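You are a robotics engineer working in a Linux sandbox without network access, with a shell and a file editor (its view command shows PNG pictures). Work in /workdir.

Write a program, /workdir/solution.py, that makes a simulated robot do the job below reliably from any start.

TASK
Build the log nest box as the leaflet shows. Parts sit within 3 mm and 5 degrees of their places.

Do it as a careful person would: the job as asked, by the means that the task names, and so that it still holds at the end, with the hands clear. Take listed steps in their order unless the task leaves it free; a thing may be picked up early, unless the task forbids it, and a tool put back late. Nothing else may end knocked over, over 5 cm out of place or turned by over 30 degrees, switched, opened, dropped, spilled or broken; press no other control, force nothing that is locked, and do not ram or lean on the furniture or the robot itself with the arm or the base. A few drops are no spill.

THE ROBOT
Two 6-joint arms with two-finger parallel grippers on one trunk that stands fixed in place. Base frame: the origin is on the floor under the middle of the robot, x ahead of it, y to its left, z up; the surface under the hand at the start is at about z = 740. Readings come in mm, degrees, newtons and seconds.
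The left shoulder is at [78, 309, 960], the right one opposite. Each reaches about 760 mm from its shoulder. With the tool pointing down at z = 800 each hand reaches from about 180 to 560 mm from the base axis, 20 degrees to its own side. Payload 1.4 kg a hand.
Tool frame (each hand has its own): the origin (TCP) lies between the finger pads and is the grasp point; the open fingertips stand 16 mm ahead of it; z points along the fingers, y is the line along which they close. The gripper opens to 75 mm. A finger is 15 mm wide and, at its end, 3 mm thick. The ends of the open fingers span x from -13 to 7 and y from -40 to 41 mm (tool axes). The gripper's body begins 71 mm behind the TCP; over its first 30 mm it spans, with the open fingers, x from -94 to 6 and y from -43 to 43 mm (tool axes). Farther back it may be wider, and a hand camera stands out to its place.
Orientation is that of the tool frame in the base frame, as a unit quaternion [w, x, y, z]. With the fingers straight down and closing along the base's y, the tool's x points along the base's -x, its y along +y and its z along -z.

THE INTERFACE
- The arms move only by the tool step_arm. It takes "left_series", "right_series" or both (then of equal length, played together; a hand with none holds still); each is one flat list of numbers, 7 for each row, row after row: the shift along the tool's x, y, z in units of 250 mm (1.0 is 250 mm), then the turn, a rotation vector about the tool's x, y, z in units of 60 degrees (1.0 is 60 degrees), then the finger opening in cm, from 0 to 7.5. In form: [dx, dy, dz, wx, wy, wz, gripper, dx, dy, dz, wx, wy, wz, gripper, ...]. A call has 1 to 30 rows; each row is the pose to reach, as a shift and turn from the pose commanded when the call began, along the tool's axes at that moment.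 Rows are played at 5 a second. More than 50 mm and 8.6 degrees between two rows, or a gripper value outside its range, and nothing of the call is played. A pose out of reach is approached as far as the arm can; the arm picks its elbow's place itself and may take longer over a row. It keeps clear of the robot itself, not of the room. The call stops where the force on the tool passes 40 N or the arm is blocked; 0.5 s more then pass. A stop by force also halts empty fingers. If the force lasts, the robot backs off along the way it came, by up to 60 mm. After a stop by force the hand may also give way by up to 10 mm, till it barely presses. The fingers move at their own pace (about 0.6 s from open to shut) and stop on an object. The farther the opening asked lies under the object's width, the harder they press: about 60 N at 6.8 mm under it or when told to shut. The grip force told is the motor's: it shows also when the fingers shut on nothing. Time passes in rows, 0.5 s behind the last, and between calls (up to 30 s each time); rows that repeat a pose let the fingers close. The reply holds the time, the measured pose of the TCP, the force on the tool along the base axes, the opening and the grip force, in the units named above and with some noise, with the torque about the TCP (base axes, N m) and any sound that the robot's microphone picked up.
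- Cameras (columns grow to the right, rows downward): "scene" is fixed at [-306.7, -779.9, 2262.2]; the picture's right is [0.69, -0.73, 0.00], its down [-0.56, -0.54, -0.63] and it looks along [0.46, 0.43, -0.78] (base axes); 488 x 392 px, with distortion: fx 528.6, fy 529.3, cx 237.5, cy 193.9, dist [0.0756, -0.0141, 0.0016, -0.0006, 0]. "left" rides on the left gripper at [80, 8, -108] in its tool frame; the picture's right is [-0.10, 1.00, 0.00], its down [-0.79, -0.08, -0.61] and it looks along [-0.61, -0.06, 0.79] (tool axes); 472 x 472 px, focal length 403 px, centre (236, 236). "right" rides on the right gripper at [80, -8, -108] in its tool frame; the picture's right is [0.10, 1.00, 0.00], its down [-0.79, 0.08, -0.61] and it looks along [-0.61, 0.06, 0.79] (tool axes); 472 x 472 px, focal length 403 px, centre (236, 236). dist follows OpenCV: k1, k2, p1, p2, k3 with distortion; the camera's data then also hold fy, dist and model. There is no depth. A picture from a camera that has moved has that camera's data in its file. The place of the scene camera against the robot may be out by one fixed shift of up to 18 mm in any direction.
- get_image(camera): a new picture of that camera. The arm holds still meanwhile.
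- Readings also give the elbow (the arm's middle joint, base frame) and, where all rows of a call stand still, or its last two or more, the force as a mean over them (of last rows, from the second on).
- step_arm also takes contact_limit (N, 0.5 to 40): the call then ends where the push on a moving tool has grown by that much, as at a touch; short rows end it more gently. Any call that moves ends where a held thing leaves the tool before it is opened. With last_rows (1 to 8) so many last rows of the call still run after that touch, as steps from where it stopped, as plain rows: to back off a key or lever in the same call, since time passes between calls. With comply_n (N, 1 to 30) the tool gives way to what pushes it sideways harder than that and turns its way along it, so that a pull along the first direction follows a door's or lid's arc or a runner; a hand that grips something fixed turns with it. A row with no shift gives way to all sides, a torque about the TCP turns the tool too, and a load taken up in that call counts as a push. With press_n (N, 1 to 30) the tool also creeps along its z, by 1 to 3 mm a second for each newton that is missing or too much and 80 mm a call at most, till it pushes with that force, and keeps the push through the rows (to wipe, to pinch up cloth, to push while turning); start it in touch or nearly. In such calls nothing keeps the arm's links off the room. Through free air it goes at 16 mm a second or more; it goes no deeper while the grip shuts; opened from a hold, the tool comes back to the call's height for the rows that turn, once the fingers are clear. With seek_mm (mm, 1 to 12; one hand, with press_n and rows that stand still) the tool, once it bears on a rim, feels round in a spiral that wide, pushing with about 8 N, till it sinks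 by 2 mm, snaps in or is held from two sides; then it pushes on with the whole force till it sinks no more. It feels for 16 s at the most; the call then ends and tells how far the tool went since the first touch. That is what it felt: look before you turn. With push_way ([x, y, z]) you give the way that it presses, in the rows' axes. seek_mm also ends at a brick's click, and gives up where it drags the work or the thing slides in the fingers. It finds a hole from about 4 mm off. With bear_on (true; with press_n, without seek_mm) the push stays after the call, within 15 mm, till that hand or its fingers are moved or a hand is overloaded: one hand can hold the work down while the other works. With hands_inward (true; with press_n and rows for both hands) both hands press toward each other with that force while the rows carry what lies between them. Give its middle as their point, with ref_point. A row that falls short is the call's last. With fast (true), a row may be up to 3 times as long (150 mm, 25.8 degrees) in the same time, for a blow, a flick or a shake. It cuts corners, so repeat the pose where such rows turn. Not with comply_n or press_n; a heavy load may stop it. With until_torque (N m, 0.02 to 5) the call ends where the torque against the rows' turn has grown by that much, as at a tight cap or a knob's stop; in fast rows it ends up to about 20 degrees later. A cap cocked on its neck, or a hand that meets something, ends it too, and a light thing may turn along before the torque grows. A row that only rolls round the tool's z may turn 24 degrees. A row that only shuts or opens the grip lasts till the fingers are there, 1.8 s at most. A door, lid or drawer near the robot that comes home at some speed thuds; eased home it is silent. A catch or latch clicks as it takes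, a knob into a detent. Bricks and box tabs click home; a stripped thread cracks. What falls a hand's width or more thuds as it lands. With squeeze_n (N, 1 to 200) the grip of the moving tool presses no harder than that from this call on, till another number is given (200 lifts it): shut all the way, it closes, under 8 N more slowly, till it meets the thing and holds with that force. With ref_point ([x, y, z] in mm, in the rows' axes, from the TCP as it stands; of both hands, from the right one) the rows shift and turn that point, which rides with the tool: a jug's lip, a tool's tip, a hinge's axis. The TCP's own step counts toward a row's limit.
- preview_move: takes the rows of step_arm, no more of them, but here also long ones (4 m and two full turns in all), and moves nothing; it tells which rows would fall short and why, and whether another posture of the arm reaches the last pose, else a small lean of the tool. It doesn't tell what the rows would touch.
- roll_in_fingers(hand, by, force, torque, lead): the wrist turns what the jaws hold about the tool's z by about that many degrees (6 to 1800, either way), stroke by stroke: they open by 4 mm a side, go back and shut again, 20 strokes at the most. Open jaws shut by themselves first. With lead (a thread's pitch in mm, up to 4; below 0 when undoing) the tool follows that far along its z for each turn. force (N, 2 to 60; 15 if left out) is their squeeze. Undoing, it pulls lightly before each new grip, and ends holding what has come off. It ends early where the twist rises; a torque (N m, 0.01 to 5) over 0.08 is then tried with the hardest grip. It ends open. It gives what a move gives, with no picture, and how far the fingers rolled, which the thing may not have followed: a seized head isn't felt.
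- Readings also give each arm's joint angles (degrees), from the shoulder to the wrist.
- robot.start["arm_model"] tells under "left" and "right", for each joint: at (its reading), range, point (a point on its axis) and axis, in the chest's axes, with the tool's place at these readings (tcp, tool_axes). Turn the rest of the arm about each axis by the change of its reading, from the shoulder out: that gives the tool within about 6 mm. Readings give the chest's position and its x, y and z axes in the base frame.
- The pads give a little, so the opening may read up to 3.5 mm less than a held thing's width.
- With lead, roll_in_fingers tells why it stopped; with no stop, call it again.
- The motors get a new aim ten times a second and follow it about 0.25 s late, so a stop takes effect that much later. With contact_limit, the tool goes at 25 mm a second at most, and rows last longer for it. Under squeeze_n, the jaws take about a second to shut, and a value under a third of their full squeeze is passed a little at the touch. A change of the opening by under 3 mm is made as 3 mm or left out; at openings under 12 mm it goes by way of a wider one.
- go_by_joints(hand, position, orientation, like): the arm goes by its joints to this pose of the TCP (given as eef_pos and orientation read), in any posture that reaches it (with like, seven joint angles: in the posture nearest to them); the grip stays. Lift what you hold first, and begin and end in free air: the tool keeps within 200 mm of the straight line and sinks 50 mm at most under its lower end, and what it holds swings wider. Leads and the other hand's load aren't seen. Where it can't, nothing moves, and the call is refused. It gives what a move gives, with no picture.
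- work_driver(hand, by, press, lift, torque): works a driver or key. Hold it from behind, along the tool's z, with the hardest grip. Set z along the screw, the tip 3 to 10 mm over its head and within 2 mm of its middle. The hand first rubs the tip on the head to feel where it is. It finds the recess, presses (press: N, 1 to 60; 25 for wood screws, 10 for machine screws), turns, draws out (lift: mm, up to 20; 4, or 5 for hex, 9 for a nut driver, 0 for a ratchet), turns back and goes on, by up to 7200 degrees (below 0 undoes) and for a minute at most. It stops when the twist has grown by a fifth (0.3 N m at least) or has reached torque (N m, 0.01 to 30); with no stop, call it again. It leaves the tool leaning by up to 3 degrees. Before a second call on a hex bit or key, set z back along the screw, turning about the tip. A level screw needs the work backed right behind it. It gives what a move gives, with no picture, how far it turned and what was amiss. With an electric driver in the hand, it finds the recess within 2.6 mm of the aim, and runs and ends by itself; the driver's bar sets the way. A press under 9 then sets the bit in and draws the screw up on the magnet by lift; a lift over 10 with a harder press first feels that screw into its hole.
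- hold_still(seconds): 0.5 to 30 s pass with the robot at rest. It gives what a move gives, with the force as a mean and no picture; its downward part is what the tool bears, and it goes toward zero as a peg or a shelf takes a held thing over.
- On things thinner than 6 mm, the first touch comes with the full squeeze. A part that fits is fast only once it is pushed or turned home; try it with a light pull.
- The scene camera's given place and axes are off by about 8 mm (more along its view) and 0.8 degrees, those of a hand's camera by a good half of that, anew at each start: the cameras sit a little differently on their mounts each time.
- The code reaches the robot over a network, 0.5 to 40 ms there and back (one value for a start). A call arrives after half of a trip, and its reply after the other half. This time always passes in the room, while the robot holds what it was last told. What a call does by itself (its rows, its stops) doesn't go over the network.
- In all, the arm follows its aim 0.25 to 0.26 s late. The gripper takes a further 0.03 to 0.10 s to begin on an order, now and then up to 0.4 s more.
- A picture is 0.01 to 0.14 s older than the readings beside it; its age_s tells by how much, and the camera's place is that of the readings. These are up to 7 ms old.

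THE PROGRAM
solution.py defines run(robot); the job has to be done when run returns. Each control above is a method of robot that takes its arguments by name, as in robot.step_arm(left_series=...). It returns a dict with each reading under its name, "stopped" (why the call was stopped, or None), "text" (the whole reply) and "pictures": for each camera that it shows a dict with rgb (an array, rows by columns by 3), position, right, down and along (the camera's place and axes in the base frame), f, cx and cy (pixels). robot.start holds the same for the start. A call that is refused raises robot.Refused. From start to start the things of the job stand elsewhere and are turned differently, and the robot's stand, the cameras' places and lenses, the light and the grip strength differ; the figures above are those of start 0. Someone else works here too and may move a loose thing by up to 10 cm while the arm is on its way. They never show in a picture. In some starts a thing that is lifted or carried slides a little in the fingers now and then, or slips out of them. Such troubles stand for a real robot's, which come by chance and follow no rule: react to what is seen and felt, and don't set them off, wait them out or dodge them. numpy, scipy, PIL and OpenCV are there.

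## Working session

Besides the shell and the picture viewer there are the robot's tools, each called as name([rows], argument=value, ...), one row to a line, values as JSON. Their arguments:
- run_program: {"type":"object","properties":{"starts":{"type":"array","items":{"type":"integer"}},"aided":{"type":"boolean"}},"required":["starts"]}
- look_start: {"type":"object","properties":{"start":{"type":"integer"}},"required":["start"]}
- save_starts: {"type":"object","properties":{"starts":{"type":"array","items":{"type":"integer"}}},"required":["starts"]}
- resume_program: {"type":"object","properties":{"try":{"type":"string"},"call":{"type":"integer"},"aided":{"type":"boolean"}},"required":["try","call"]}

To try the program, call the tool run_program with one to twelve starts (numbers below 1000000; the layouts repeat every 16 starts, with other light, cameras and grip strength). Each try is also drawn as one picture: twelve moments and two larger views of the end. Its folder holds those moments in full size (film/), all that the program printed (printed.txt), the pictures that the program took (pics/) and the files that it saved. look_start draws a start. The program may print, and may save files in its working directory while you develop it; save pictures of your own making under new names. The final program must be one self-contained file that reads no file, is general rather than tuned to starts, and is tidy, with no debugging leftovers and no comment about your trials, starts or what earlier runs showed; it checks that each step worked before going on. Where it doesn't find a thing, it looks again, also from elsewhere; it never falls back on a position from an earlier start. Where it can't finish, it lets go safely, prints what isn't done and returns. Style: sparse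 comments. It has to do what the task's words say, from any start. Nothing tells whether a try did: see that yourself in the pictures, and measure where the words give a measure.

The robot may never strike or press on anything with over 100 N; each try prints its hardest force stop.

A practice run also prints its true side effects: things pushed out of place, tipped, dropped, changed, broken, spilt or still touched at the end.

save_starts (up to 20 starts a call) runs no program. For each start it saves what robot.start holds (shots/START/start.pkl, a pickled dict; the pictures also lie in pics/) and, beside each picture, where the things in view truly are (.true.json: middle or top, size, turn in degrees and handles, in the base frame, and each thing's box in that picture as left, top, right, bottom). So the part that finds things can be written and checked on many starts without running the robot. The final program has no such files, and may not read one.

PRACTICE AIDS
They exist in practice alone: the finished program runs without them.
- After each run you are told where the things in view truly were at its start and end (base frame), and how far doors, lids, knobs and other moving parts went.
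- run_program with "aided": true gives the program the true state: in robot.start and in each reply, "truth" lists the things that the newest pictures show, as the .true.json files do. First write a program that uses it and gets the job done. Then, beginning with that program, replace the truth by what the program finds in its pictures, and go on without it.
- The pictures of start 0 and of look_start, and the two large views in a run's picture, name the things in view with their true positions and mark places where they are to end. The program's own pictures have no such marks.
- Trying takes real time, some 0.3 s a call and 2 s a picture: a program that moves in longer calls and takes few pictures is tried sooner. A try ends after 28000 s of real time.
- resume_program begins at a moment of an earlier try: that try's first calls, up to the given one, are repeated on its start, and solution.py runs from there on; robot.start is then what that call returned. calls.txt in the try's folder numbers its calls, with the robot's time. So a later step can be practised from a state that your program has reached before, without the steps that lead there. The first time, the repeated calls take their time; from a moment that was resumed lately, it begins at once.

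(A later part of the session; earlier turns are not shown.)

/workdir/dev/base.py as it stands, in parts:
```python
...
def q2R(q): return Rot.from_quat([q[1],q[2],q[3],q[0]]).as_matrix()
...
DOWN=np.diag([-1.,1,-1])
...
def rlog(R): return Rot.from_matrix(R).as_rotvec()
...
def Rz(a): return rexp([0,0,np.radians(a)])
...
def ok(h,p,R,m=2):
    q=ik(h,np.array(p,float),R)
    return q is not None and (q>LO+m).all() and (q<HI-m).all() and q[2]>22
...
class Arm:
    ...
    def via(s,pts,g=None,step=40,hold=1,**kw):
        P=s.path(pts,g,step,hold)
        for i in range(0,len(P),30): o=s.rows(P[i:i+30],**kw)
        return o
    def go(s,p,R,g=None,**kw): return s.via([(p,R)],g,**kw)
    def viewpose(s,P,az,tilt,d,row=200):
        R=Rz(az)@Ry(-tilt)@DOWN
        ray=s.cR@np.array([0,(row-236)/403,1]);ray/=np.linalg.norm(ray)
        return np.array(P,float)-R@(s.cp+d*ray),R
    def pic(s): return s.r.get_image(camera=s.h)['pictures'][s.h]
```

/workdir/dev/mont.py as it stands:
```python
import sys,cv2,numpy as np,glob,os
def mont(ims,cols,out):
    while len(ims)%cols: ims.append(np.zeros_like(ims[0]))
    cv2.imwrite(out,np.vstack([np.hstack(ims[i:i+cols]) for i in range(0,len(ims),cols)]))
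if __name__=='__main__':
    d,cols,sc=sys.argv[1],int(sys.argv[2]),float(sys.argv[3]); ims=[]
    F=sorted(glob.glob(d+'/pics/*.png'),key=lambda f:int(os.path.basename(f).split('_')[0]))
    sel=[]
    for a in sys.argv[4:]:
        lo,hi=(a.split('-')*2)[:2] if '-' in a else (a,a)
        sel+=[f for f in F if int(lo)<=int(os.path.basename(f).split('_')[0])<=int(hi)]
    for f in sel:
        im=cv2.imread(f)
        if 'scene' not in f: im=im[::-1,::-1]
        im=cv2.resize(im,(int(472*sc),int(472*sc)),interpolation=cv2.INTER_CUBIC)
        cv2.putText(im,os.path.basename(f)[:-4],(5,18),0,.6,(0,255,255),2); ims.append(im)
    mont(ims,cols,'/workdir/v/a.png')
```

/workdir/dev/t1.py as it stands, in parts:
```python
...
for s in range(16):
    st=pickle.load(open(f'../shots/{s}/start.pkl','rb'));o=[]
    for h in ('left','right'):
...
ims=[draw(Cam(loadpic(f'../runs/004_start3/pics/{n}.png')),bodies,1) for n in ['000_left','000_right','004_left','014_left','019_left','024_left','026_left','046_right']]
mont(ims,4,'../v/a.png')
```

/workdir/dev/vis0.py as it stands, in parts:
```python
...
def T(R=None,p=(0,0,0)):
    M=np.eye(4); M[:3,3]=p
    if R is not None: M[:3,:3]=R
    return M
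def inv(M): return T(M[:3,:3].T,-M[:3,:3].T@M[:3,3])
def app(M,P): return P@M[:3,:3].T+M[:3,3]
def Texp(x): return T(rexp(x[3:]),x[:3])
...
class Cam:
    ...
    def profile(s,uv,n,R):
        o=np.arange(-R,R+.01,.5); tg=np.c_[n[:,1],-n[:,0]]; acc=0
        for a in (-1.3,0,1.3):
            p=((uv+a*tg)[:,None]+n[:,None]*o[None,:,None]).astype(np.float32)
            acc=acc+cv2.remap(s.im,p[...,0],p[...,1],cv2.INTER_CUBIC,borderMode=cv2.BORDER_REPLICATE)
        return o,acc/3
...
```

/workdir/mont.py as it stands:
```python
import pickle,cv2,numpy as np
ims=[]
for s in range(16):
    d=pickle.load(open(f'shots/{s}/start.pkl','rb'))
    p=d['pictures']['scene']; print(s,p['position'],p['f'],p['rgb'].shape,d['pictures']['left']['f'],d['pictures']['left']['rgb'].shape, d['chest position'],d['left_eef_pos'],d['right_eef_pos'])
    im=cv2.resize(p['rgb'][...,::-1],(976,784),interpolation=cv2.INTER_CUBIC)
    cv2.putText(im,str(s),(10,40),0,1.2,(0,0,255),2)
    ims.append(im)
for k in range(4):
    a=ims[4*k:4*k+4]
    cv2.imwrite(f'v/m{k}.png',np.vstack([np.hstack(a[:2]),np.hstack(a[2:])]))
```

View /workdir/v/a.png

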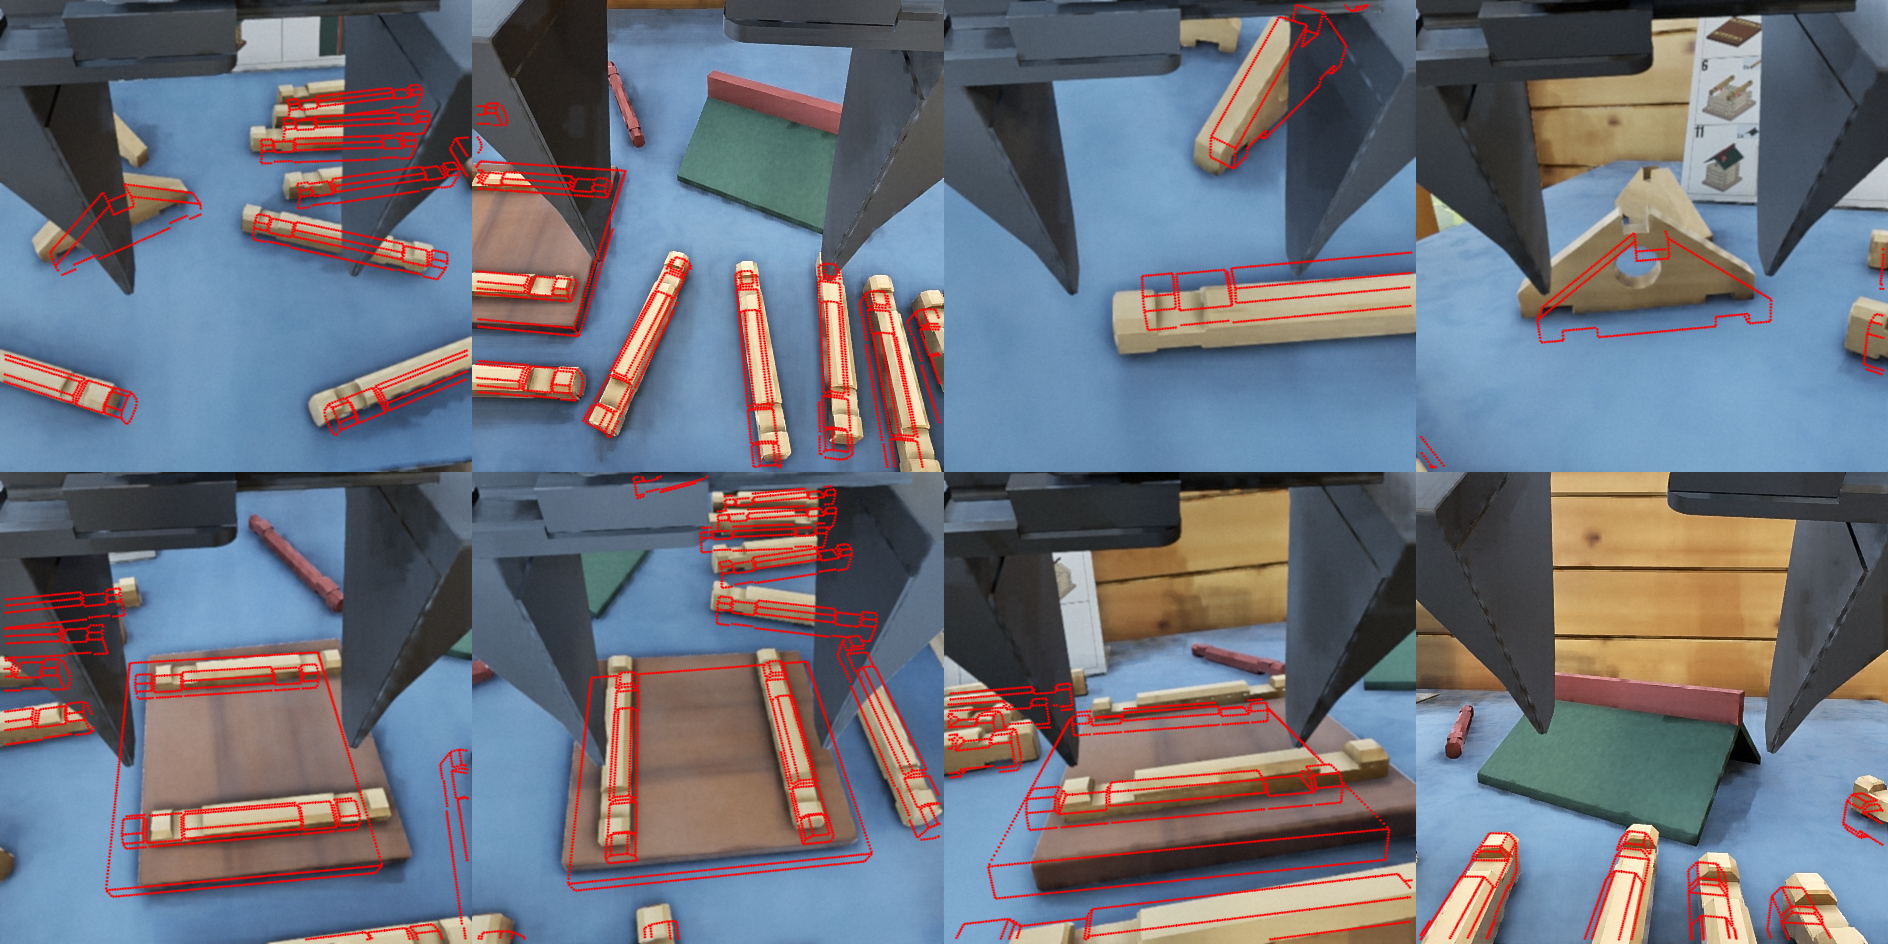

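```bash
cd /workdir; cat > dev/e3.py <<'E'
LOG=[]
def snap(A,tag):
    p=A.pic(); LOG.append(dict(tag=tag,h=A.h,pic=p,o={k:v for k,v in A.o.items() if k not in('pictures','text','truth')},cp=A.p,cR=A.R))
def views(A,name,P,L,zmin=800):
    for az,tilt,d in L:
        while True:
            p,R=A.viewpose(P,az,tilt,d)
            if p[2]>=zmin: break
            d+=5
        if not ok(A.h,p,R): print('skip',name,az,tilt,d);continue
        up=lambda p:np.array([p[0],p[1],max(p[2],850)])
        A.via([(up(A.p),A.R),(up(p),R),(p,R)],hold=2)
        snap(A,name)
def run(robot):
    L=Arm(robot,'left');R=Arm(robot,'right')
    R.go([300,-520,900],Rz(-60)@DOWN);L.go([300,680,880],Rz(20)@DOWN)
    for A in (L,R):
        for g in (5.5,3.6,1.8,0,7.5):
            A.go(A.p,A.R,g=g,hold=4);snap(A,'finger')
    F=[455,78,760]
    L.go([330,300,900],DOWN)
    views(L,'floor',F,[(0,0,300),(-30,0,330),(-60,-10,260),(-90,0,300),(-120,0,260),(-90,25,280),(-45,25,350),(0,25,300),(30,0,260),(55,0,280),(0,-15,240),(-30,0,220),(-30,0,330)],810)
    L.go([300,450,900],DOWN)
    R.go([330,-200,900],DOWN)
    views(R,'floor',F,[(0,0,300),(30,0,330),(60,0,260),(90,0,300),(120,10,260),(90,25,280),(45,25,350),(0,25,300),(-25,10,280),(45,0,220),(30,0,330)],810)
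    R.go([R.p[0],R.p[1],880],R.R)
    views(R,'roof',[590,-210,770],[(15,5,300),(60,15,300),(70,35,320),(40,0,260),(-30,10,250)],845)
    views(R,'ridge',[630,0,750],[(30,20,230),(-10,20,230),(65,25,220)],810)
    R.go([R.p[0],R.p[1],880],R.R);R.go([300,-350,900],DOWN)
    Rg=Rz(-90)@DOWN
    L.go([393,78,850],Rg,g=5);L.go([393,78,805],Rg,hold=2);snap(L,'grab')
    o=L.go([393,78,750],Rg,step=5,contact_limit=5);snap(L,'grab')
    L.go(L.p+[0,0,4],L.R);L.go(L.p,L.R,g=0,hold=5);snap(L,'grab')
    L.go(L.p+[60,0,0],L.R,step=10);snap(L,'grab')
    L.go(L.p+[0,0,0],Rz(35)@L.R,step=10);snap(L,'grab')
    L.go(L.p,L.R,g=5,hold=3);L.go(L.p+[0,0,80],L.R);snap(L,'grab')
    pickle.dump(LOG,open('log.pkl','wb'))
E
cat dev/base.py dev/e3.py > solution.py
```

```text
(no output)
```

run_program(starts=[3], aided=true)

```text
start 3: the program ran to its end; ended at 101 s after 79 calls; force stops 0; side effects: none; picture: runs/005_start3/film.png
truly, at the start (base frame, mm): nest box floor middle [455.0, 78.0, 755.0], turned -90.0 degrees; long log middle [281.0, 296.0, 754.0], turned -76.0 degrees; long log middle [586.0, 275.0, 754.0], turned 89.0 degrees; short log middle [358.0, -67.0, 754.0], turned -16.0 degrees; short log middle [325.0, -304.0, 754.0], turned 5.0 degrees; long log middle [313.0, 609.0, 754.0], turned 69.0 degrees; long log middle [411.0, 332.0, 754.0], turned -111.0 degrees; short log middle [348.0, -157.0, 754.0], turned 8.0 degrees; short log middle [362.0, -218.0, 754.0], turned -2.0 degrees; long log middle [486.0, 279.0, 754.0], turned 95.0 degrees; long log middle [547.0, 307.0, 754.0], turned -93.0 degrees; short log middle [338.0, -260.0, 754.0], turned 1.0 degrees; short log middle [453.0, -407.0, 754.0], turned 24.0 degrees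; long log middle [632.0, 264.0, 754.0], turned -85.0 degrees; long log middle [314.0, 65.0, 754.0], turned 91.0 degrees; holed gable middle [453.0, 539.0, 772.0], turned 115.0 degrees
truly, at the end (base frame, mm): nest box floor middle [512.0, 105.0, 755.0], turned -57.0 degrees; long log middle [281.0, 296.0, 754.0], turned -76.0 degrees; long log middle [578.0, 308.0, 754.0], turned 79.0 degrees; short log middle [358.0, -67.0, 754.0], turned -16.0 degrees; short log middle [325.0, -304.0, 754.0], turned 5.0 degrees; long log middle [313.0, 609.0, 754.0], turned 69.0 degrees; long log middle [411.0, 332.0, 754.0], turned -111.0 degrees; short log middle [348.0, -157.0, 754.0], turned 8.0 degrees; short log middle [362.0, -218.0, 754.0], turned -2.0 degrees; long log middle [483.0, 283.0, 754.0], turned 93.0 degrees; long log middle [544.0, 313.0, 754.0], turned -97.0 degrees; short log middle [338.0, -260.0, 754.0], turned 1.0 degrees; short log middle [453.0, -407.0, 754.0], turned 24.0 degrees; long log middle [632.0, 264.0, 754.0], turned -85.0 degrees; long log middle [314.0, 65.0, 754.0], turned 91.0 degrees; holed gable middle [453.0, 539.0, 772.0], turned 115.0 degrees
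.53  0.26 -0.01  0.57  0.38] F [-1.9, 1.2, 0.1] w 75.0 0.0 None t3.2 76.6
skip roof 40 0 260
r [ 525.8 -178.5  862.2] e [-0.15 -0.75  4.93] [ 0.45 -0.69  0.26] dq [-0.13 -1.37  1.4  -0.93 -0.46 -0.39] F [-3.3, -0.9, -1.3] w 75.0 0.0 None t5.9 80.6
skip ridge 30 20 230
skip ridge -10 20 230
skip ridge 65 25 235
r [ 525.8 -178.5  880. ] e [-0.15 -0.85  3.1 ] [ 0.45 -0.69  0.26] dq [-0.23 -1.18  1.48 -1.11 -0.46 -0.39] F [-7.2, -1.4, -0.4] w 75.0 0.1 None t1.5 81.6
r [ 300. -350.  900.] e [ 3.8  0.5 -1. ] [-0.46  0.11 -0.46] dq [ 0.38  0.91 -0.85 -0.07  0.4   0.78] F [2.0, -0.1, 0.9] w 75.0 0.2 None t3.5 83.9
l [393.  78. 850.] e [-1.8  1.   1.6] [-0.32 -0.16  0.65] dq [-0.02 -0.82  0.97 -0.45 -0.2   0.68] F [-3.9, 2.5, -1.0] w 50.0 0.1 None t4.8 87.1
l [393.  78. 805.] e [ 0.4 -0.8  5.9] [-0.57 -0.41  0.49] dq [-0.02 -0.91  0.05  0.26 -0.2   0.48] F [-0.5, -0.1, 0.0] w 50.0 0.1 None t2.7 88.4
l [393.  78. 750.] e [ 1.  -1.4 24.8] [-0.32 -0.32  0.49] dq [-0.02 -3.03 -0.99  3.53 -0.1   0.48] F [-0.7, 0.0, 0.5] w 50.0 0.1 stopped in row 11 (left hand): the force on the tool changed by as much as was asked; the commanded pose now lies on the row's line, as far along as the tool got t4.5 91.2
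clock: 91.2
left_eef_pos: [394.0, 76.6, 774.8]
left_orientation: [0.004, 0.704, 0.71, 0.0]
left_ft_force: [-0.7, 0.0, 0.5]
left_ft_torque: [-0.02, -0.01, 0.01]
left_gripper_width: 50.0
left_gripper_force: 0.1
left_joint angles: [38.6, 45.8, 0.0, 88.6, 45.1, 89.9, -50.9]
left_elbow: [223.9, 169.0, 1144.0]
right_eef_pos: [303.6, -349.4, 898.7]
right_orientation: [-0.002, 0.004, 1.0, -0.004]
right_ft
l [394.   76.6 778.8] e [ 0.   0.1 -3.6] [ 0.    0.   -0.08] dq [-0.03  0.45  0.18 -0.57 -0.05 -0.12] F [1.0, -0.4, 0.1] w 50.0 0.0 None t1.8 92.1
l [394.   76.6 778.8] e [-2.5  1.2 -3.7] [ 0.16  0.65 -0.33] dq [ 0.07  0.45  0.18  0.03 -0.15 -0.22] F [-0.1, -0.4, -0.7] w 17.8 51.2 None t5.5 94.1
l [454.   76.6 778.8] e [-5.7  1.2 -1.9] [ 0.56  0.73 -0.08] dq [ 0.29 -0.16  0.78  0.23  0.08  0.2 ] F [-4.4, 2.6, -0.3] w 17.8 51.1 None t6.4 96.0
l [454.   76.6 778.8] e [-1.6 -4.4 -3. ] [-0.69 -0.05 -1.85] dq [ 0.53 -0.05  0.77 -1.1  -0.57 -1.35] F [-0.5, -0.1, 0.4] w 17.8 51.1 None t6.3 97.8
l [454.   76.6 778.8] e [-2.8 -2.6 -2.9] [-0.28  0.25 -1.44] dq [ 0.43 -0.05  0.87 -0.7  -0.37 -1.05] F [-1.4, 0.7, 0.2] w 49.8 0.1 None t3.0 99.4
l [454.   76.6 858.8] e [ -3.7  -0.4 -13. ] [ 0.45  1.42 -1.28] dq [ 0.23  1.35  0.64 -0.47 -0.37 -1.05] F [-0.2, 0.1, -1.1] w 49.8 0.0 None t1.8 100.5
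```

```bash
cd /workdir/dev; ls ../runs/005_start3; cat > t2.py <<'E'
from vis0 import *
from mont import mont
LOG=pickle.load(open('../runs/005_start3/log.pkl','rb'))
print([(i,l['tag'],l['h'][0]) for i,l in enumerate(LOG)])
ims=[]
for i in (4,1,2,9,6,7):
    l=LOG[i];print(l['o'][l['h']+'_gripper_width'])
    im=(255*(l['pic']['rgb'][...,::-1]/255.)**.7).astype(np.uint8)
    im=cv2.resize(im,None,fx=1.35,fy=1.35,interpolation=cv2.INTER_CUBIC)
    for k in range(0,472,50):
        c=int((k+.5)*1.35);cv2.line(im,(c,0),(c,6),(0,255,255));cv2.line(im,(0,c),(6,c),(0,255,255));cv2.putText(im,str(k),(c-10,18),0,.4,(0,255,255));cv2.putText(im,str(k),(8,c+4),0,.4,(0,255,255))
    ims.append(im)
mont(ims,3,'../v/a.png')
E
python3 t2.py
```

```text
calls.txt
film
film.png
log.pkl
pics
printed.txt
solution.py
[(0, 'finger', 'l'), (1, 'finger', 'l'), (2, 'finger', 'l'), (3, 'finger', 'l'), (4, 'finger', 'l'), (5, 'finger', 'r'), (6, 'finger', 'r'), (7, 'finger', 'r'), (8, 'finger', 'r'), (9, 'finger', 'r'), (10, 'floor', 'l'), (11, 'floor', 'l'), (12, 'floor', 'l'), (13, 'floor', 'l'), (14, 'floor', 'l'), (15, 'floor', 'l'), (16, 'floor', 'l'), (17, 'floor', 'l'), (18, 'floor', 'l'), (19, 'floor', 'l'), (20, 'floor', 'l'), (21, 'floor', 'r'), (22, 'floor', 'r'), (23, 'floor', 'r'), (24, 'roof', 'r'), (25, 'roof', 'r'), (26, 'roof', 'r'), (27, 'roof', 'r'), (28, 'grab', 'l'), (29, 'grab', 'l'), (30, 'grab', 'l'), (31, 'grab', 'l'), (32, 'grab', 'l'), (33, 'grab', 'l')]
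75.0
36.0
18.0
75.0
36.0
18.0
```

View /workdir/v/a.png

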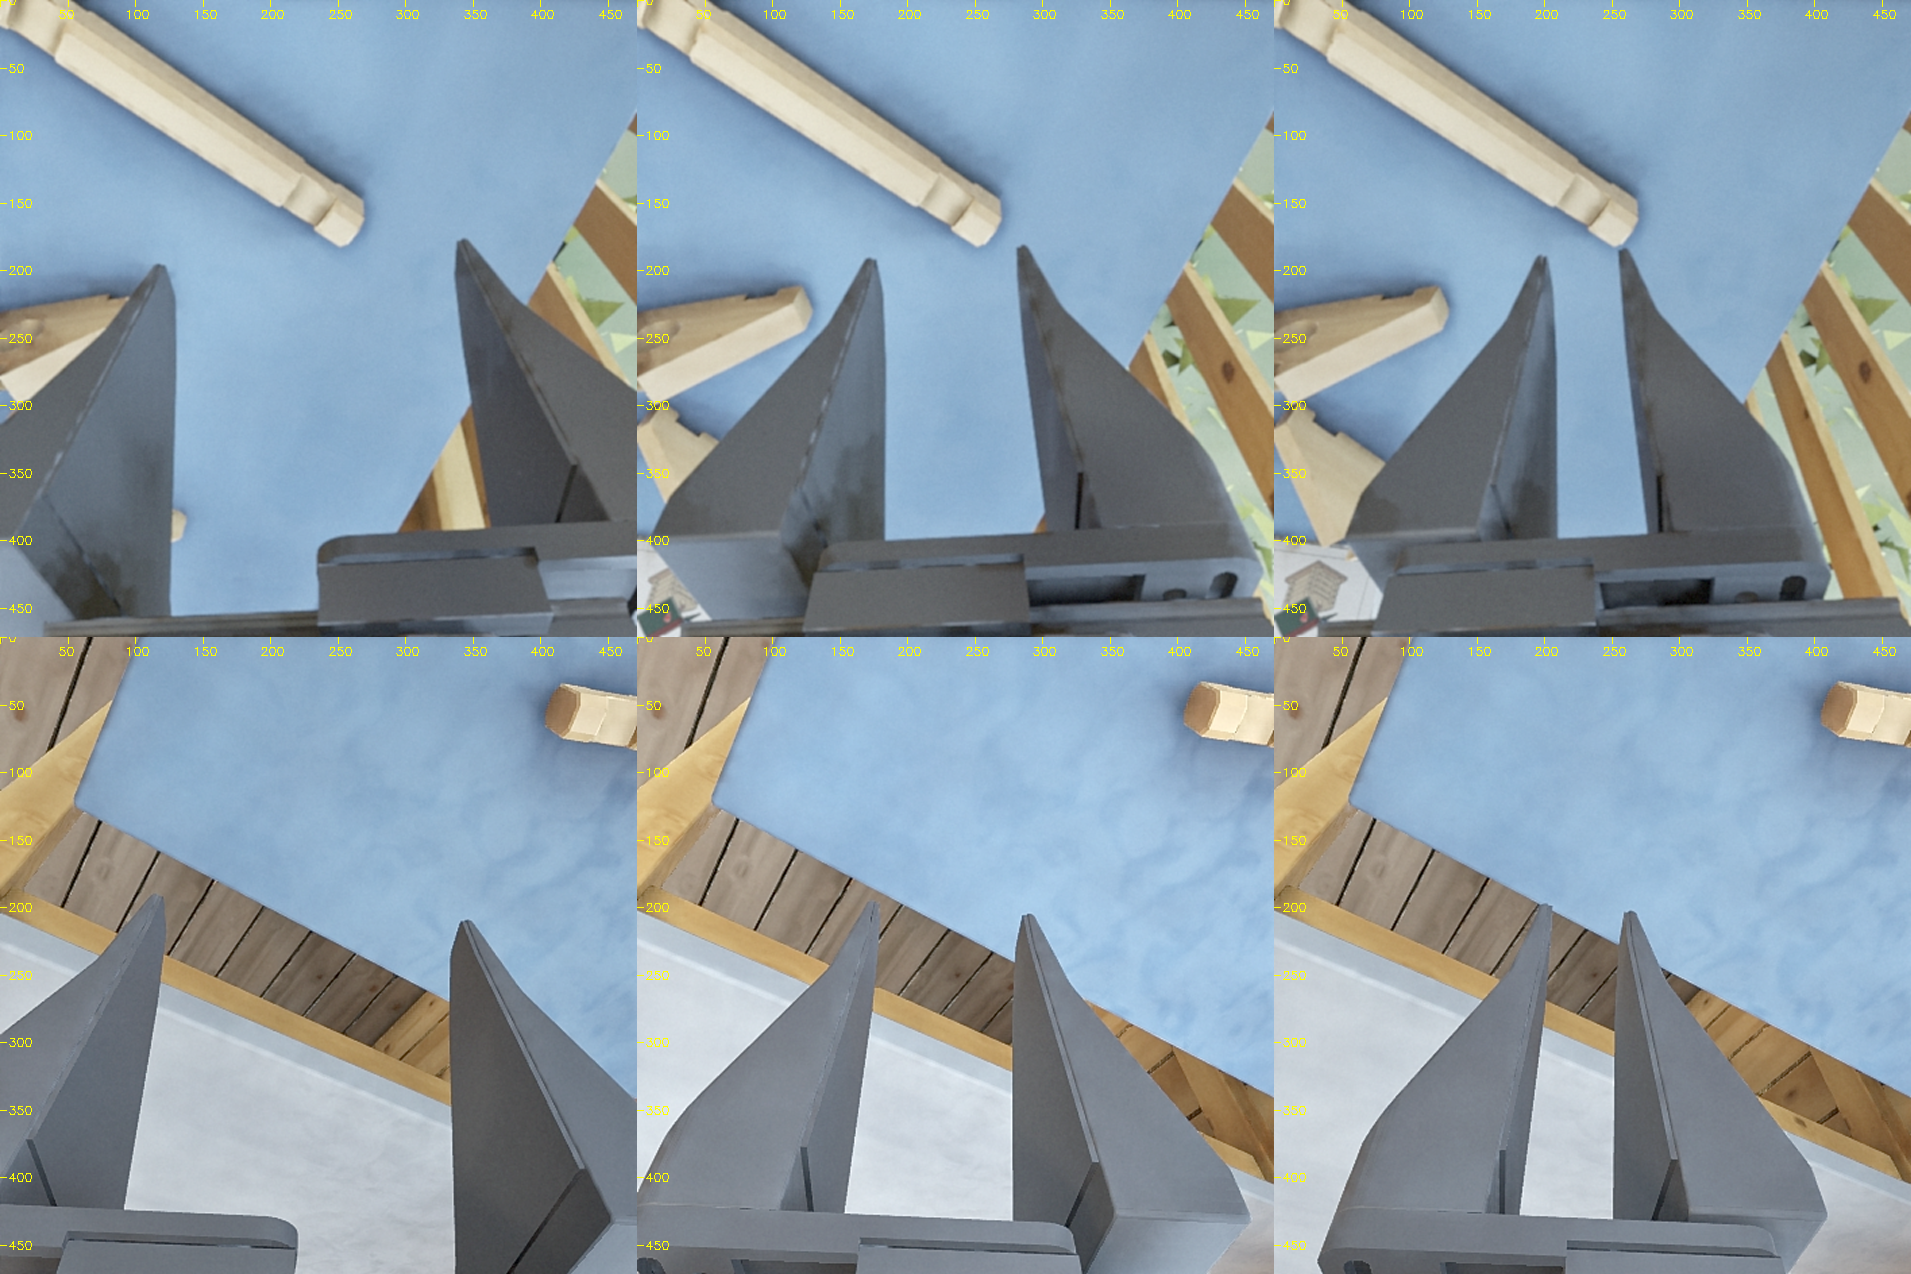

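```bash
cd /workdir/dev; cat > t3.py <<'E'
from vis0 import *
from scipy.optimize import least_squares
LOG=pickle.load(open('../runs/005_start3/log.pkl','rb'))
M={}
for h in('left','right'):
    A=[inv(T(q2R(l['o'][h+'_orientation']),l['o'][h+'_eef_pos']))@Cam(l['pic']).T for l in LOG if l['h']==h]
    M[h]=T(Rot.from_matrix([a[:3,:3] for a in A]).mean().as_matrix(),np.mean([a[:3,3] for a in A],0)); print(h,M[h][:3,3],np.degrees(rlog(M[h][:3,:3])),np.std([a[:3,3] for a in A],0))
# (hand, opening, side, x, y) in montage pixels
ob=dict(tip=[('left',75,-1,160,265),('left',75,1,463,239),('left',36,-1,871,258),('left',36,1,1023,246),('left',18,-1,1542,255),('left',18,1,1624,249),
             ('right',75,-1,158,895),('right',75,1,467,921),('right',36,-1,875,902),('right',36,1,1029,914),('right',18,-1,1545,905),('right',18,1,1630,911)],
 fk=[('left',75,-1,176,300),('left',75,1,457,280),('left',36,-1,883,295),('left',36,1,1018,283),('right',75,1,450,958),('right',75,-1,165,935),('right',36,1,1015,950)],
 pad=[('left',75,1,577,462),('left',36,1,1082,472),('left',18,1,1660,475),('left',18,-1,1492,485),('right',75,1,583,1168),('right',75,-1,30,1140),('right',36,-1,804,1147),('right',36,1,1095,1161),('right',18,-1,1502,1150),('right',18,1,1674,1159)],
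 ok=[('left',75,1,522,307),('left',36,1,1062,315),('left',18,1,1660,315),('left',36,-1,843,322),('left',18,-1,1516,320),('right',75,1,522,990),('right',36,1,1073,987),('right',18,1,1668,985),('right',75,-1,103,960)],
 ok2=[('left',36,-1,668,497),('left',18,-1,1362,495),('right',36,1,1233,1170),('right',18,1,1812,1168),('right',18,-1,1366,1140),('right',36,-1,668,1135)],
 ob=[('left',36,-1,648,540),('left',18,-1,1346,540),('right',36,1,1250,1220),('right',18,1,1828,1215)],
 ib=[('left',36,-1,778,535),('left',18,-1,1477,532),('right',75,1,612,1220),('right',36,1,1114,1215),('right',18,1,1690,1213)])
def pr(h,P): c=app(inv(M[h]),P); return c[:2]/c[2]*402.7+235.5
px=lambda x,y:(np.array([x%637,y%637])+.5)/1.35-.5
for k,L in ob.items():
    f=lambda P:np.concatenate([pr(h,np.array([P[0],s*(w/2+P[1]),P[2]]))-px(x,y) for h,w,s,x,y in L])
    r=least_squares(f,[0,0,0]);print(k,r.x,np.abs(r.fun).mean())
for h,w,s,x,y in [('left',75,-1,171,612),('left',36,-1,885,538),('left',75,1,492,525),('right',75,1,456,1270),('right',75,-1,125,1208)]:
    d=M[h][:3,:3]@np.r_[(px(x,y)-235.5)/402.7,1];t=(s*w/2-M[h][1,3])/d[1];print('far',M[h][:3,3]+t*d)
E
python3 t3.py
```

```text
left [  79.67    7.25 -108.01] [-28.46 -31.38  91.71] [0.74 0.31 0.25]
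right [  80.08   -8.06 -107.55] [-30.56 -27.72  81.04] [0.3  0.46 0.15]
tip [7.48 1.45 9.56] 5.813911917346718
fk [ 0.16 -1.55  3.88] 5.620720067793692
pad [  7.25   3.76 -59.28] 10.28832765956839
ok [  9.61   5.54 -20.07] 4.563215718266761
ok2 [  9.21  24.54 -61.05] 6.834166044908971
ob [  9.62  24.35 -67.85] 9.445662937082975
ib [  5.04   6.46 -66.08] 10.12844016503691
far [-42.36 -37.5  -52.44]
far [-26.08 -18.   -45.31]
far [-43.97  37.5  -34.67]
far [-52.48  37.5  -51.93]
far [-35.48 -37.5  -49.68]
```

```bash
cd /workdir/dev; cat > t4.py <<'E'
from vis0 import *
from mont import mont
from scipy.optimize import least_squares
LOG=pickle.load(open('../runs/005_start3/log.pkl','rb'))
def nominal(h):
    s=1 if h=='left' else -1
    a=np.array([-0.6085,-.059*s,.7914]);r=np.array([-.0965*s,.9953,0]);a/=np.linalg.norm(a);r-=a*(a@r);r/=np.linalg.norm(r)
    return T(np.array([r,np.cross(a,r),a]).T,[80,7.7*s,-107.7])
obs=[];A=[]
for s in range(16):
    st=pickle.load(open(f'../shots/{s}/start.pkl','rb'))
    for h in('left','right'):
        obs.append((2*s+(h=='right'),h,75.,Cam(st['pictures'][h])))
        A.append(rlog((inv(nominal(h))@inv(T(q2R(st[h+'_orientation']),st[h+'_eef_pos']))@obs[-1][3].T)[:3,:3]))
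print('nominal err',np.degrees(np.mean(A[::2],0)),np.degrees(np.mean(A[1::2],0)))
for l in LOG[:13]+LOG[21:25]:
    w=l['o'][l['h']+'_gripper_width']
    if w>10: obs.append((6+(l['h']=='right'),l['h'],w,Cam(l['pic'])))
P0=np.array([[-45,0,-52],[-8,0,12],[5,0,15],[5,3,15],[6,6.5,-14],[6,25,-57],[6,27,-64],[-30,0,-67]],float)
segs=[(0,1),(1,2),(2,3),(3,4),(4,5),(5,6)]
def model(P,h,w):
    S=[]
    for sg in(-1,1):
        Q=(P+[0,w/2,0])*[1,sg,1]
        S+=[(Q[a],Q[b],sg) for a,b in segs]
    m=1 if h=='left' else -1
    S.append((np.array([P[7,0],m*(w/2-30),P[7,2]]),np.array([P[7,0],m*(w/2+2),P[7,2]]),-m))
    return np.array([s[0] for s in S]),np.array([s[1] for s in S]),np.array([s[2] for s in S])
NS=[22,4,1,8,16,2]*2+[12]
seg=np.repeat(np.arange(13),NS);tt=np.concatenate([(np.arange(n)+.5)/n for n in NS])
def uvn(P,x,h,w,cam):
    a,b,sg=model(P,h,w);Ci=inv(nominal(h)@Texp(x));ua,ub=cam.px(app(Ci,a)),cam.px(app(Ci,b))
    uv=cam.px(app(Ci,a[seg]+(b-a)[seg]*tt[:,None]));t=(ub-ua)/np.linalg.norm(ub-ua,axis=1)[:,None]
    return uv,(np.c_[t[:,1],-t[:,0]]*sg[:,None])[seg]
X=np.zeros((32,6));P=P0.copy()
free=np.ones((8,3),bool);free[:3,1]=False;free[7,1]=False
sig=np.array([4,4,4,.008,.008,.008])
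def grad(cam,uv,n,R):
    o,p=cam.profile(uv,n,R+1);p=np.log(p.clip(0)+25);g=np.linalg.norm(p[:,4:]-p[:,:-4],axis=2);ok=(uv>3).all(1)&(uv<468).all(1)
    return o[2:-2],g*ok[:,None]
rng=np.random.default_rng(0)
for it,R in enumerate([30,14,10,6,4,3,2,2]):
    D=[]
    for k,h,w,cam in obs:
        if it<3 and w==75:
            uv,n=uvn(P,X[k],h,w,cam);o,g=grad(cam,uv,n,40);g=cv2.GaussianBlur(np.minimum(g,.35),(0,0),sigmaX=4,sigmaY=.01)
            Jm=np.array([((uvn(P,X[k]+np.eye(6)[j]*sig[j]*.1,h,w,cam)[0]-uv)*n).sum(1)*10 for j in range(6)]).T
            c=np.zeros(6)
            for sc in(1,.4,.15):
                C=c+rng.normal(size=(4000,6))*sc;C[0]=c;sco=g[np.arange(len(uv)),np.clip(((C@Jm.T+40)*2).round().astype(int),0,160)].sum(1)-.05*((C+X[k]/sig)**2).sum(1);c=C[sco.argmax()]
            X[k]+=c*sig
        uv,n=uvn(P,X[k],h,w,cam);o,g=grad(cam,uv,n,min(R,8));j=g[:,1:-1].argmax(1)+1;i=np.arange(len(j));a,b,c=g[i,j-1],g[i,j],g[i,j+1]
        d=o[j]+.5*np.clip(.5*(a-c)/(a-2*b+c-1e-9),-1,1);D.append((uv+n*d[:,None],n,np.clip(b/.3,0,1)*(b>.1)))
    for gn in range(3):
        nP=free.sum();H=np.zeros((nP+192,)*2);b=np.zeros(nP+192);rs=[]
        for (k,h,w,cam),(q,n,wt) in zip(obs,D):
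            f=lambda P,x:((uvn(P,x,h,w,cam)[0]-q)*n).sum(1);r=f(P,X[k]);Jm=[]
            for a in np.argwhere(free): Q=P.copy();Q[tuple(a)]+=.01;Jm.append((f(Q,X[k])-r)/.01)
            for j in range(6): Jm.append((f(P,X[k]+np.eye(6)[j]*1e-4)-r)/1e-4)
            Jm=np.array(Jm).T;W=wt/(1+(r/(R/4))**2)/(R/2)**2;ii=np.r_[:nP,nP+6*k:nP+6*k+6];H[np.ix_(ii,ii)]+=Jm.T@(Jm*W[:,None]);b[ii]-=Jm.T@(W*r);rs.append(np.median(np.abs(r[wt>.3])))
        pw=np.r_[np.full(nP,1/8**2),np.tile(1/sig**2,32)];H+=np.diag(pw);b-=pw*np.r_[(P-P0)[free],X.ravel()]
        dx=np.linalg.solve(H,b);P[free]+=dx[:nP];X+=dx[nP:].reshape(32,6)
    print(it,np.mean(rs),np.max(rs))
print(P);print(X[:,:3].mean(0),X[:,:3].std(0),np.degrees(X[:,3:].mean(0)),np.degrees(X[:,3:].std(0)),np.abs(X[:,:3]).max(0));print(X[6],X[7])
pickle.dump((P,X),open('fing.pkl','wb'))
ims=[]
for k,h,w,cam in [obs[i] for i in (0,3,9,12,23,26,34,38)]:
    im=cam.rgb[...,::-1].copy()
    for u in uvn(P,X[k],h,w,cam)[0]: cv2.circle(im,tuple(np.round(u).astype(int)),1,(0,0,255),-1)
    ims.append(im[150:])
mont(ims,4,'../v/a.png')
E
time python3 t4.py
```

```text
nominal err [-0.04 -0.03  0.05] [-0.06  0.05 -0.02]
0 0.7060201389075841 1.9504277934451368
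1 0.4465001671738704 1.0421737832415592
2 0.4388785289161573 1.1409059312702385
3 0.4040486645918312 1.0349443546695034
4 0.3743832531620713 1.292294725658979
5 0.35411312620455243 1.3522160309472282
6 0.3090066532023076 0.6469236469200105
7 0.30546454907141035 0.9358907111004039
[[-49.94   0.   -48.79]
 [ -7.75   0.    12.63]
 [  6.8    0.    15.45]
 [  6.9    2.    15.71]
 [  7.15   7.08 -13.67]
 [  7.1   24.79 -55.82]
 [  6.64  24.97 -64.14]
 [-10.48   0.   -69.63]]
[0.03 0.16 0.09] [2.02 2.13 4.42] [-0.01  0.02  0.01] [0.26 0.25 0.25] [ 5.9   4.67 11.53]
[ 1.94  1.7   2.09  0.    0.   -0.  ] [-0.01 -2.48  5.31  0.01  0.01 -0.  ]
real	0m7.202s
user	0m9.121s
sys	0m0.931s
```

View /workdir/v/a.png

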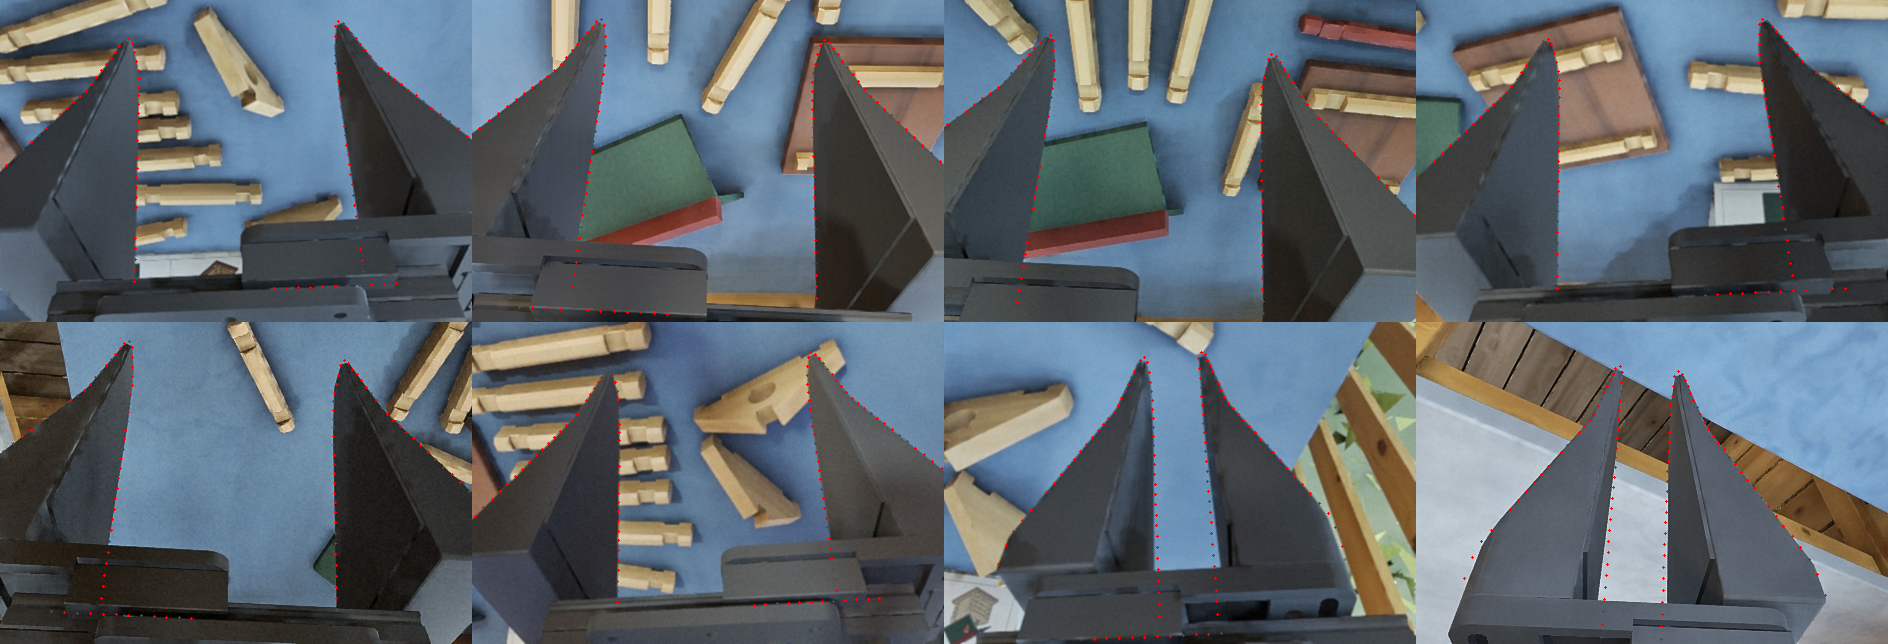

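```bash
cd /workdir/dev; sed -i 's/^P0=np.array(.*/P0=np.array([[-50,1,-49],[-7.7,.7,12.6],[6.8,.5,15],[6.9,2.5,15],[7,7.5,-13.7],[7,25,-56],[6.6,26,-64],[6,0,-65.5]],float)/; s/free\[:3,1\]=False;//; s/sig=np.array(\[4,4,4/sig=np.array([2.2,2.2,4.5/' t4.py; python3 t4.py
```

```text
nominal err [-0.04 -0.03  0.05] [-0.06  0.05 -0.02]
0 0.5691685993660953 1.4282765699247113
1 0.3121136521765187 0.5651781360555268
2 0.2680030195762572 0.4242763854297509
3 0.22849604727486178 0.3286255943035996
4 0.19968928430377988 0.30406655281259615
5 0.18074678734173738 0.29322462568765706
6 0.16481928091328021 0.25706577184204
7 0.16050597922646861 0.27114852704760883
[[-56.33   2.57 -42.78]
 [ -7.82  -0.19  12.49]
 [  6.19   0.38  16.25]
 [  6.33   2.81  14.73]
 [  6.55   7.45 -12.39]
 [  6.76  24.93 -54.9 ]
 [  6.92  24.74 -63.97]
 [ 10.22   0.   -66.35]]
[-0.03  0.04  0.03] [1.86 2.2  4.55] [-0.    0.03 -0.01] [0.3  0.2  0.21] [ 5.31  5.45 11.47]
[ 1.95  1.52  3.01  0.01  0.   -0.  ] [ 0.52 -2.71  5.53  0.01  0.01  0.  ]
```

View /workdir/v/a.png

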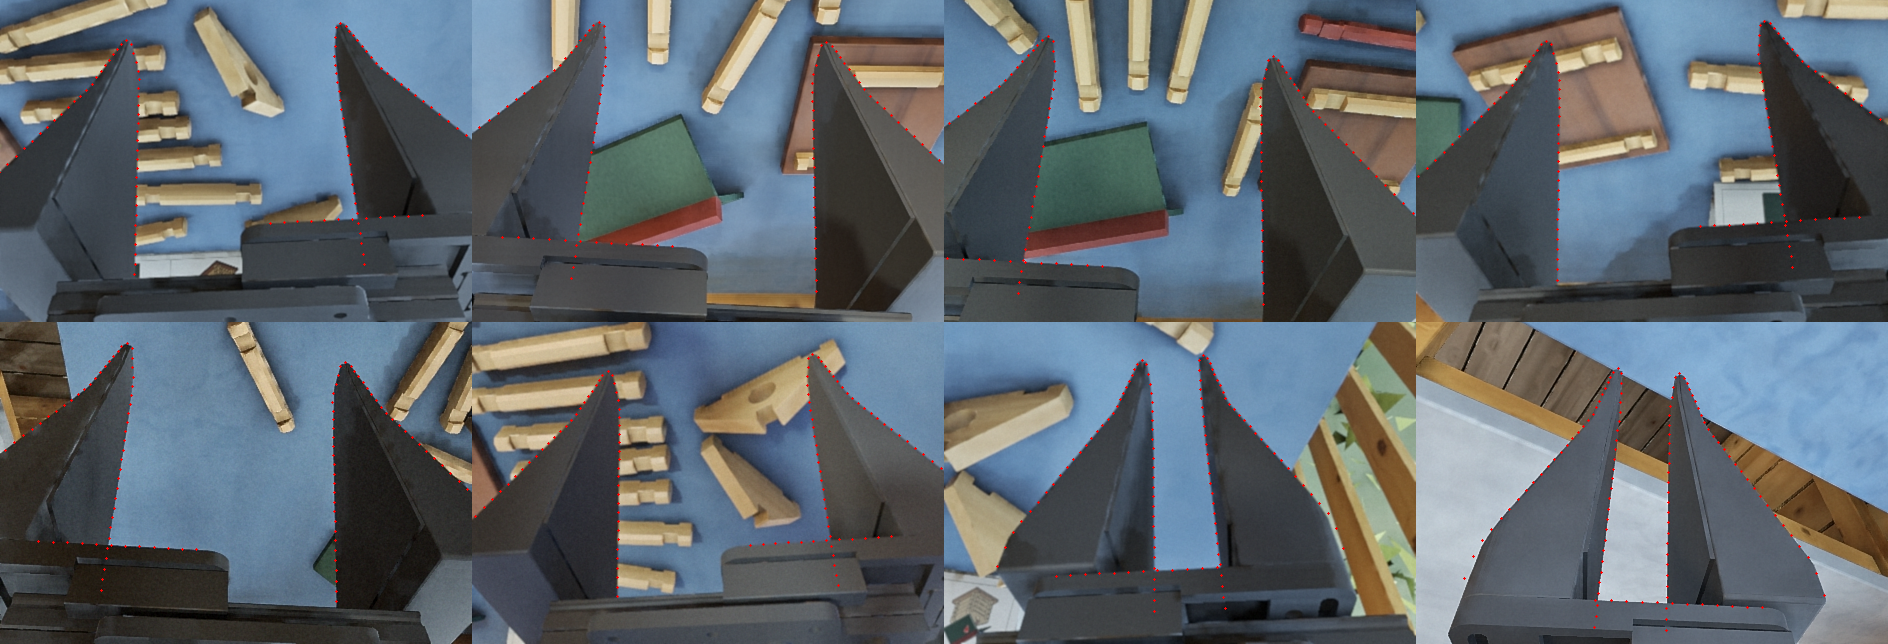

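```bash
cd /workdir/dev; cat > t5.py <<'E'
from vis0 import *
from mont import mont
ims=[];raw=[]
for s in range(16):
    st=pickle.load(open(f'../shots/{s}/start.pkl','rb'))
    for h in('left','right'):
        rgb=st['pictures'][h]['rgb'];L=np.log(cv2.GaussianBlur(rgb.astype(np.float32),(0,0),1)+4)
        u=L[...,0]-L[...,1];v=L[...,2]-L[...,1]
        blue=(v-u>.3)&(rgb[...,2]>90);blue[200:]=False
        tu,tv=np.median(u[blue]),np.median(v[blue])
        print(s,h[0],np.median(rgb[blue],0).astype(int),'%.2f %.2f'%(tu,tv),end=' | ' if (2*s+(h=='right'))%4<3 else '\n')
        im=np.full((236,236,3),255,np.uint8)
        for k in np.arange(-1,1.6,.5):
            c=int((k+.7)*105);cv2.line(im,(c,0),(c,236),(220,220,220));c=int((k+1.3)*105);cv2.line(im,(0,c),(236,c),(220,220,220))
        x=((u+.7)*105).astype(int).clip(0,235);y=((v+1.3)*105).astype(int).clip(0,235)
        H=np.zeros((236,236));np.add.at(H,(y,x),1);C=np.zeros((236,236,3));np.add.at(C,(y,x),rgb[...,::-1]);k=H>5;im[k]=C[k]/H[k][:,None]
        if s%2==0: ims+=[cv2.resize(rgb[...,::-1],(236,236),interpolation=cv2.INTER_AREA),im]
mont(ims,8,'../v/a.png')
E
python3 t5.py
```

```text
0 l [109 147 182] -0.28 0.21 | 0 r [108 139 169] -0.24 0.19 | 1 l [ 97 131 165] -0.28 0.21 | 1 r [105 136 167] -0.24 0.19
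2 l [ 98 136 173] -0.32 0.23 | 2 r [ 68 101 141] -0.37 0.31 | 3 l [101 140 177] -0.30 0.23 | 3 r [ 96 125 159] -0.25 0.22
4 l [105 141 175] -0.29 0.20 | 4 r [ 84 115 143] -0.30 0.20 | 5 l [103 145 183] -0.32 0.22 | 5 r [ 81 110 141] -0.29 0.24
6 l [ 98 135 169] -0.29 0.22 | 6 r [ 97 131 168] -0.27 0.23 | 7 l [134 166 194] -0.21 0.15 | 7 r [111 139 165] -0.21 0.16
8 l [112 145 176] -0.25 0.19 | 8 r [ 85 114 148] -0.28 0.25 | 9 l [ 83 121 157] -0.35 0.25 | 9 r [ 85 125 163] -0.35 0.24
10 l [121 154 185] -0.24 0.17 | 10 r [ 94 127 158] -0.28 0.20 | 11 l [117 155 183] -0.26 0.17 | 11 r [103 133 160] -0.25 0.18
12 l [142 186 220] -0.26 0.16 | 12 r [109 144 176] -0.26 0.18 | 13 l [106 138 167] -0.25 0.18 | 13 r [ 99 132 164] -0.26 0.21
14 l [101 133 160] -0.26 0.18 | 14 r [100 129 158] -0.24 0.18 | 15 l [106 141 168] -0.28 0.17 | 15 r [ 84  99 117] -0.15 0.16
```

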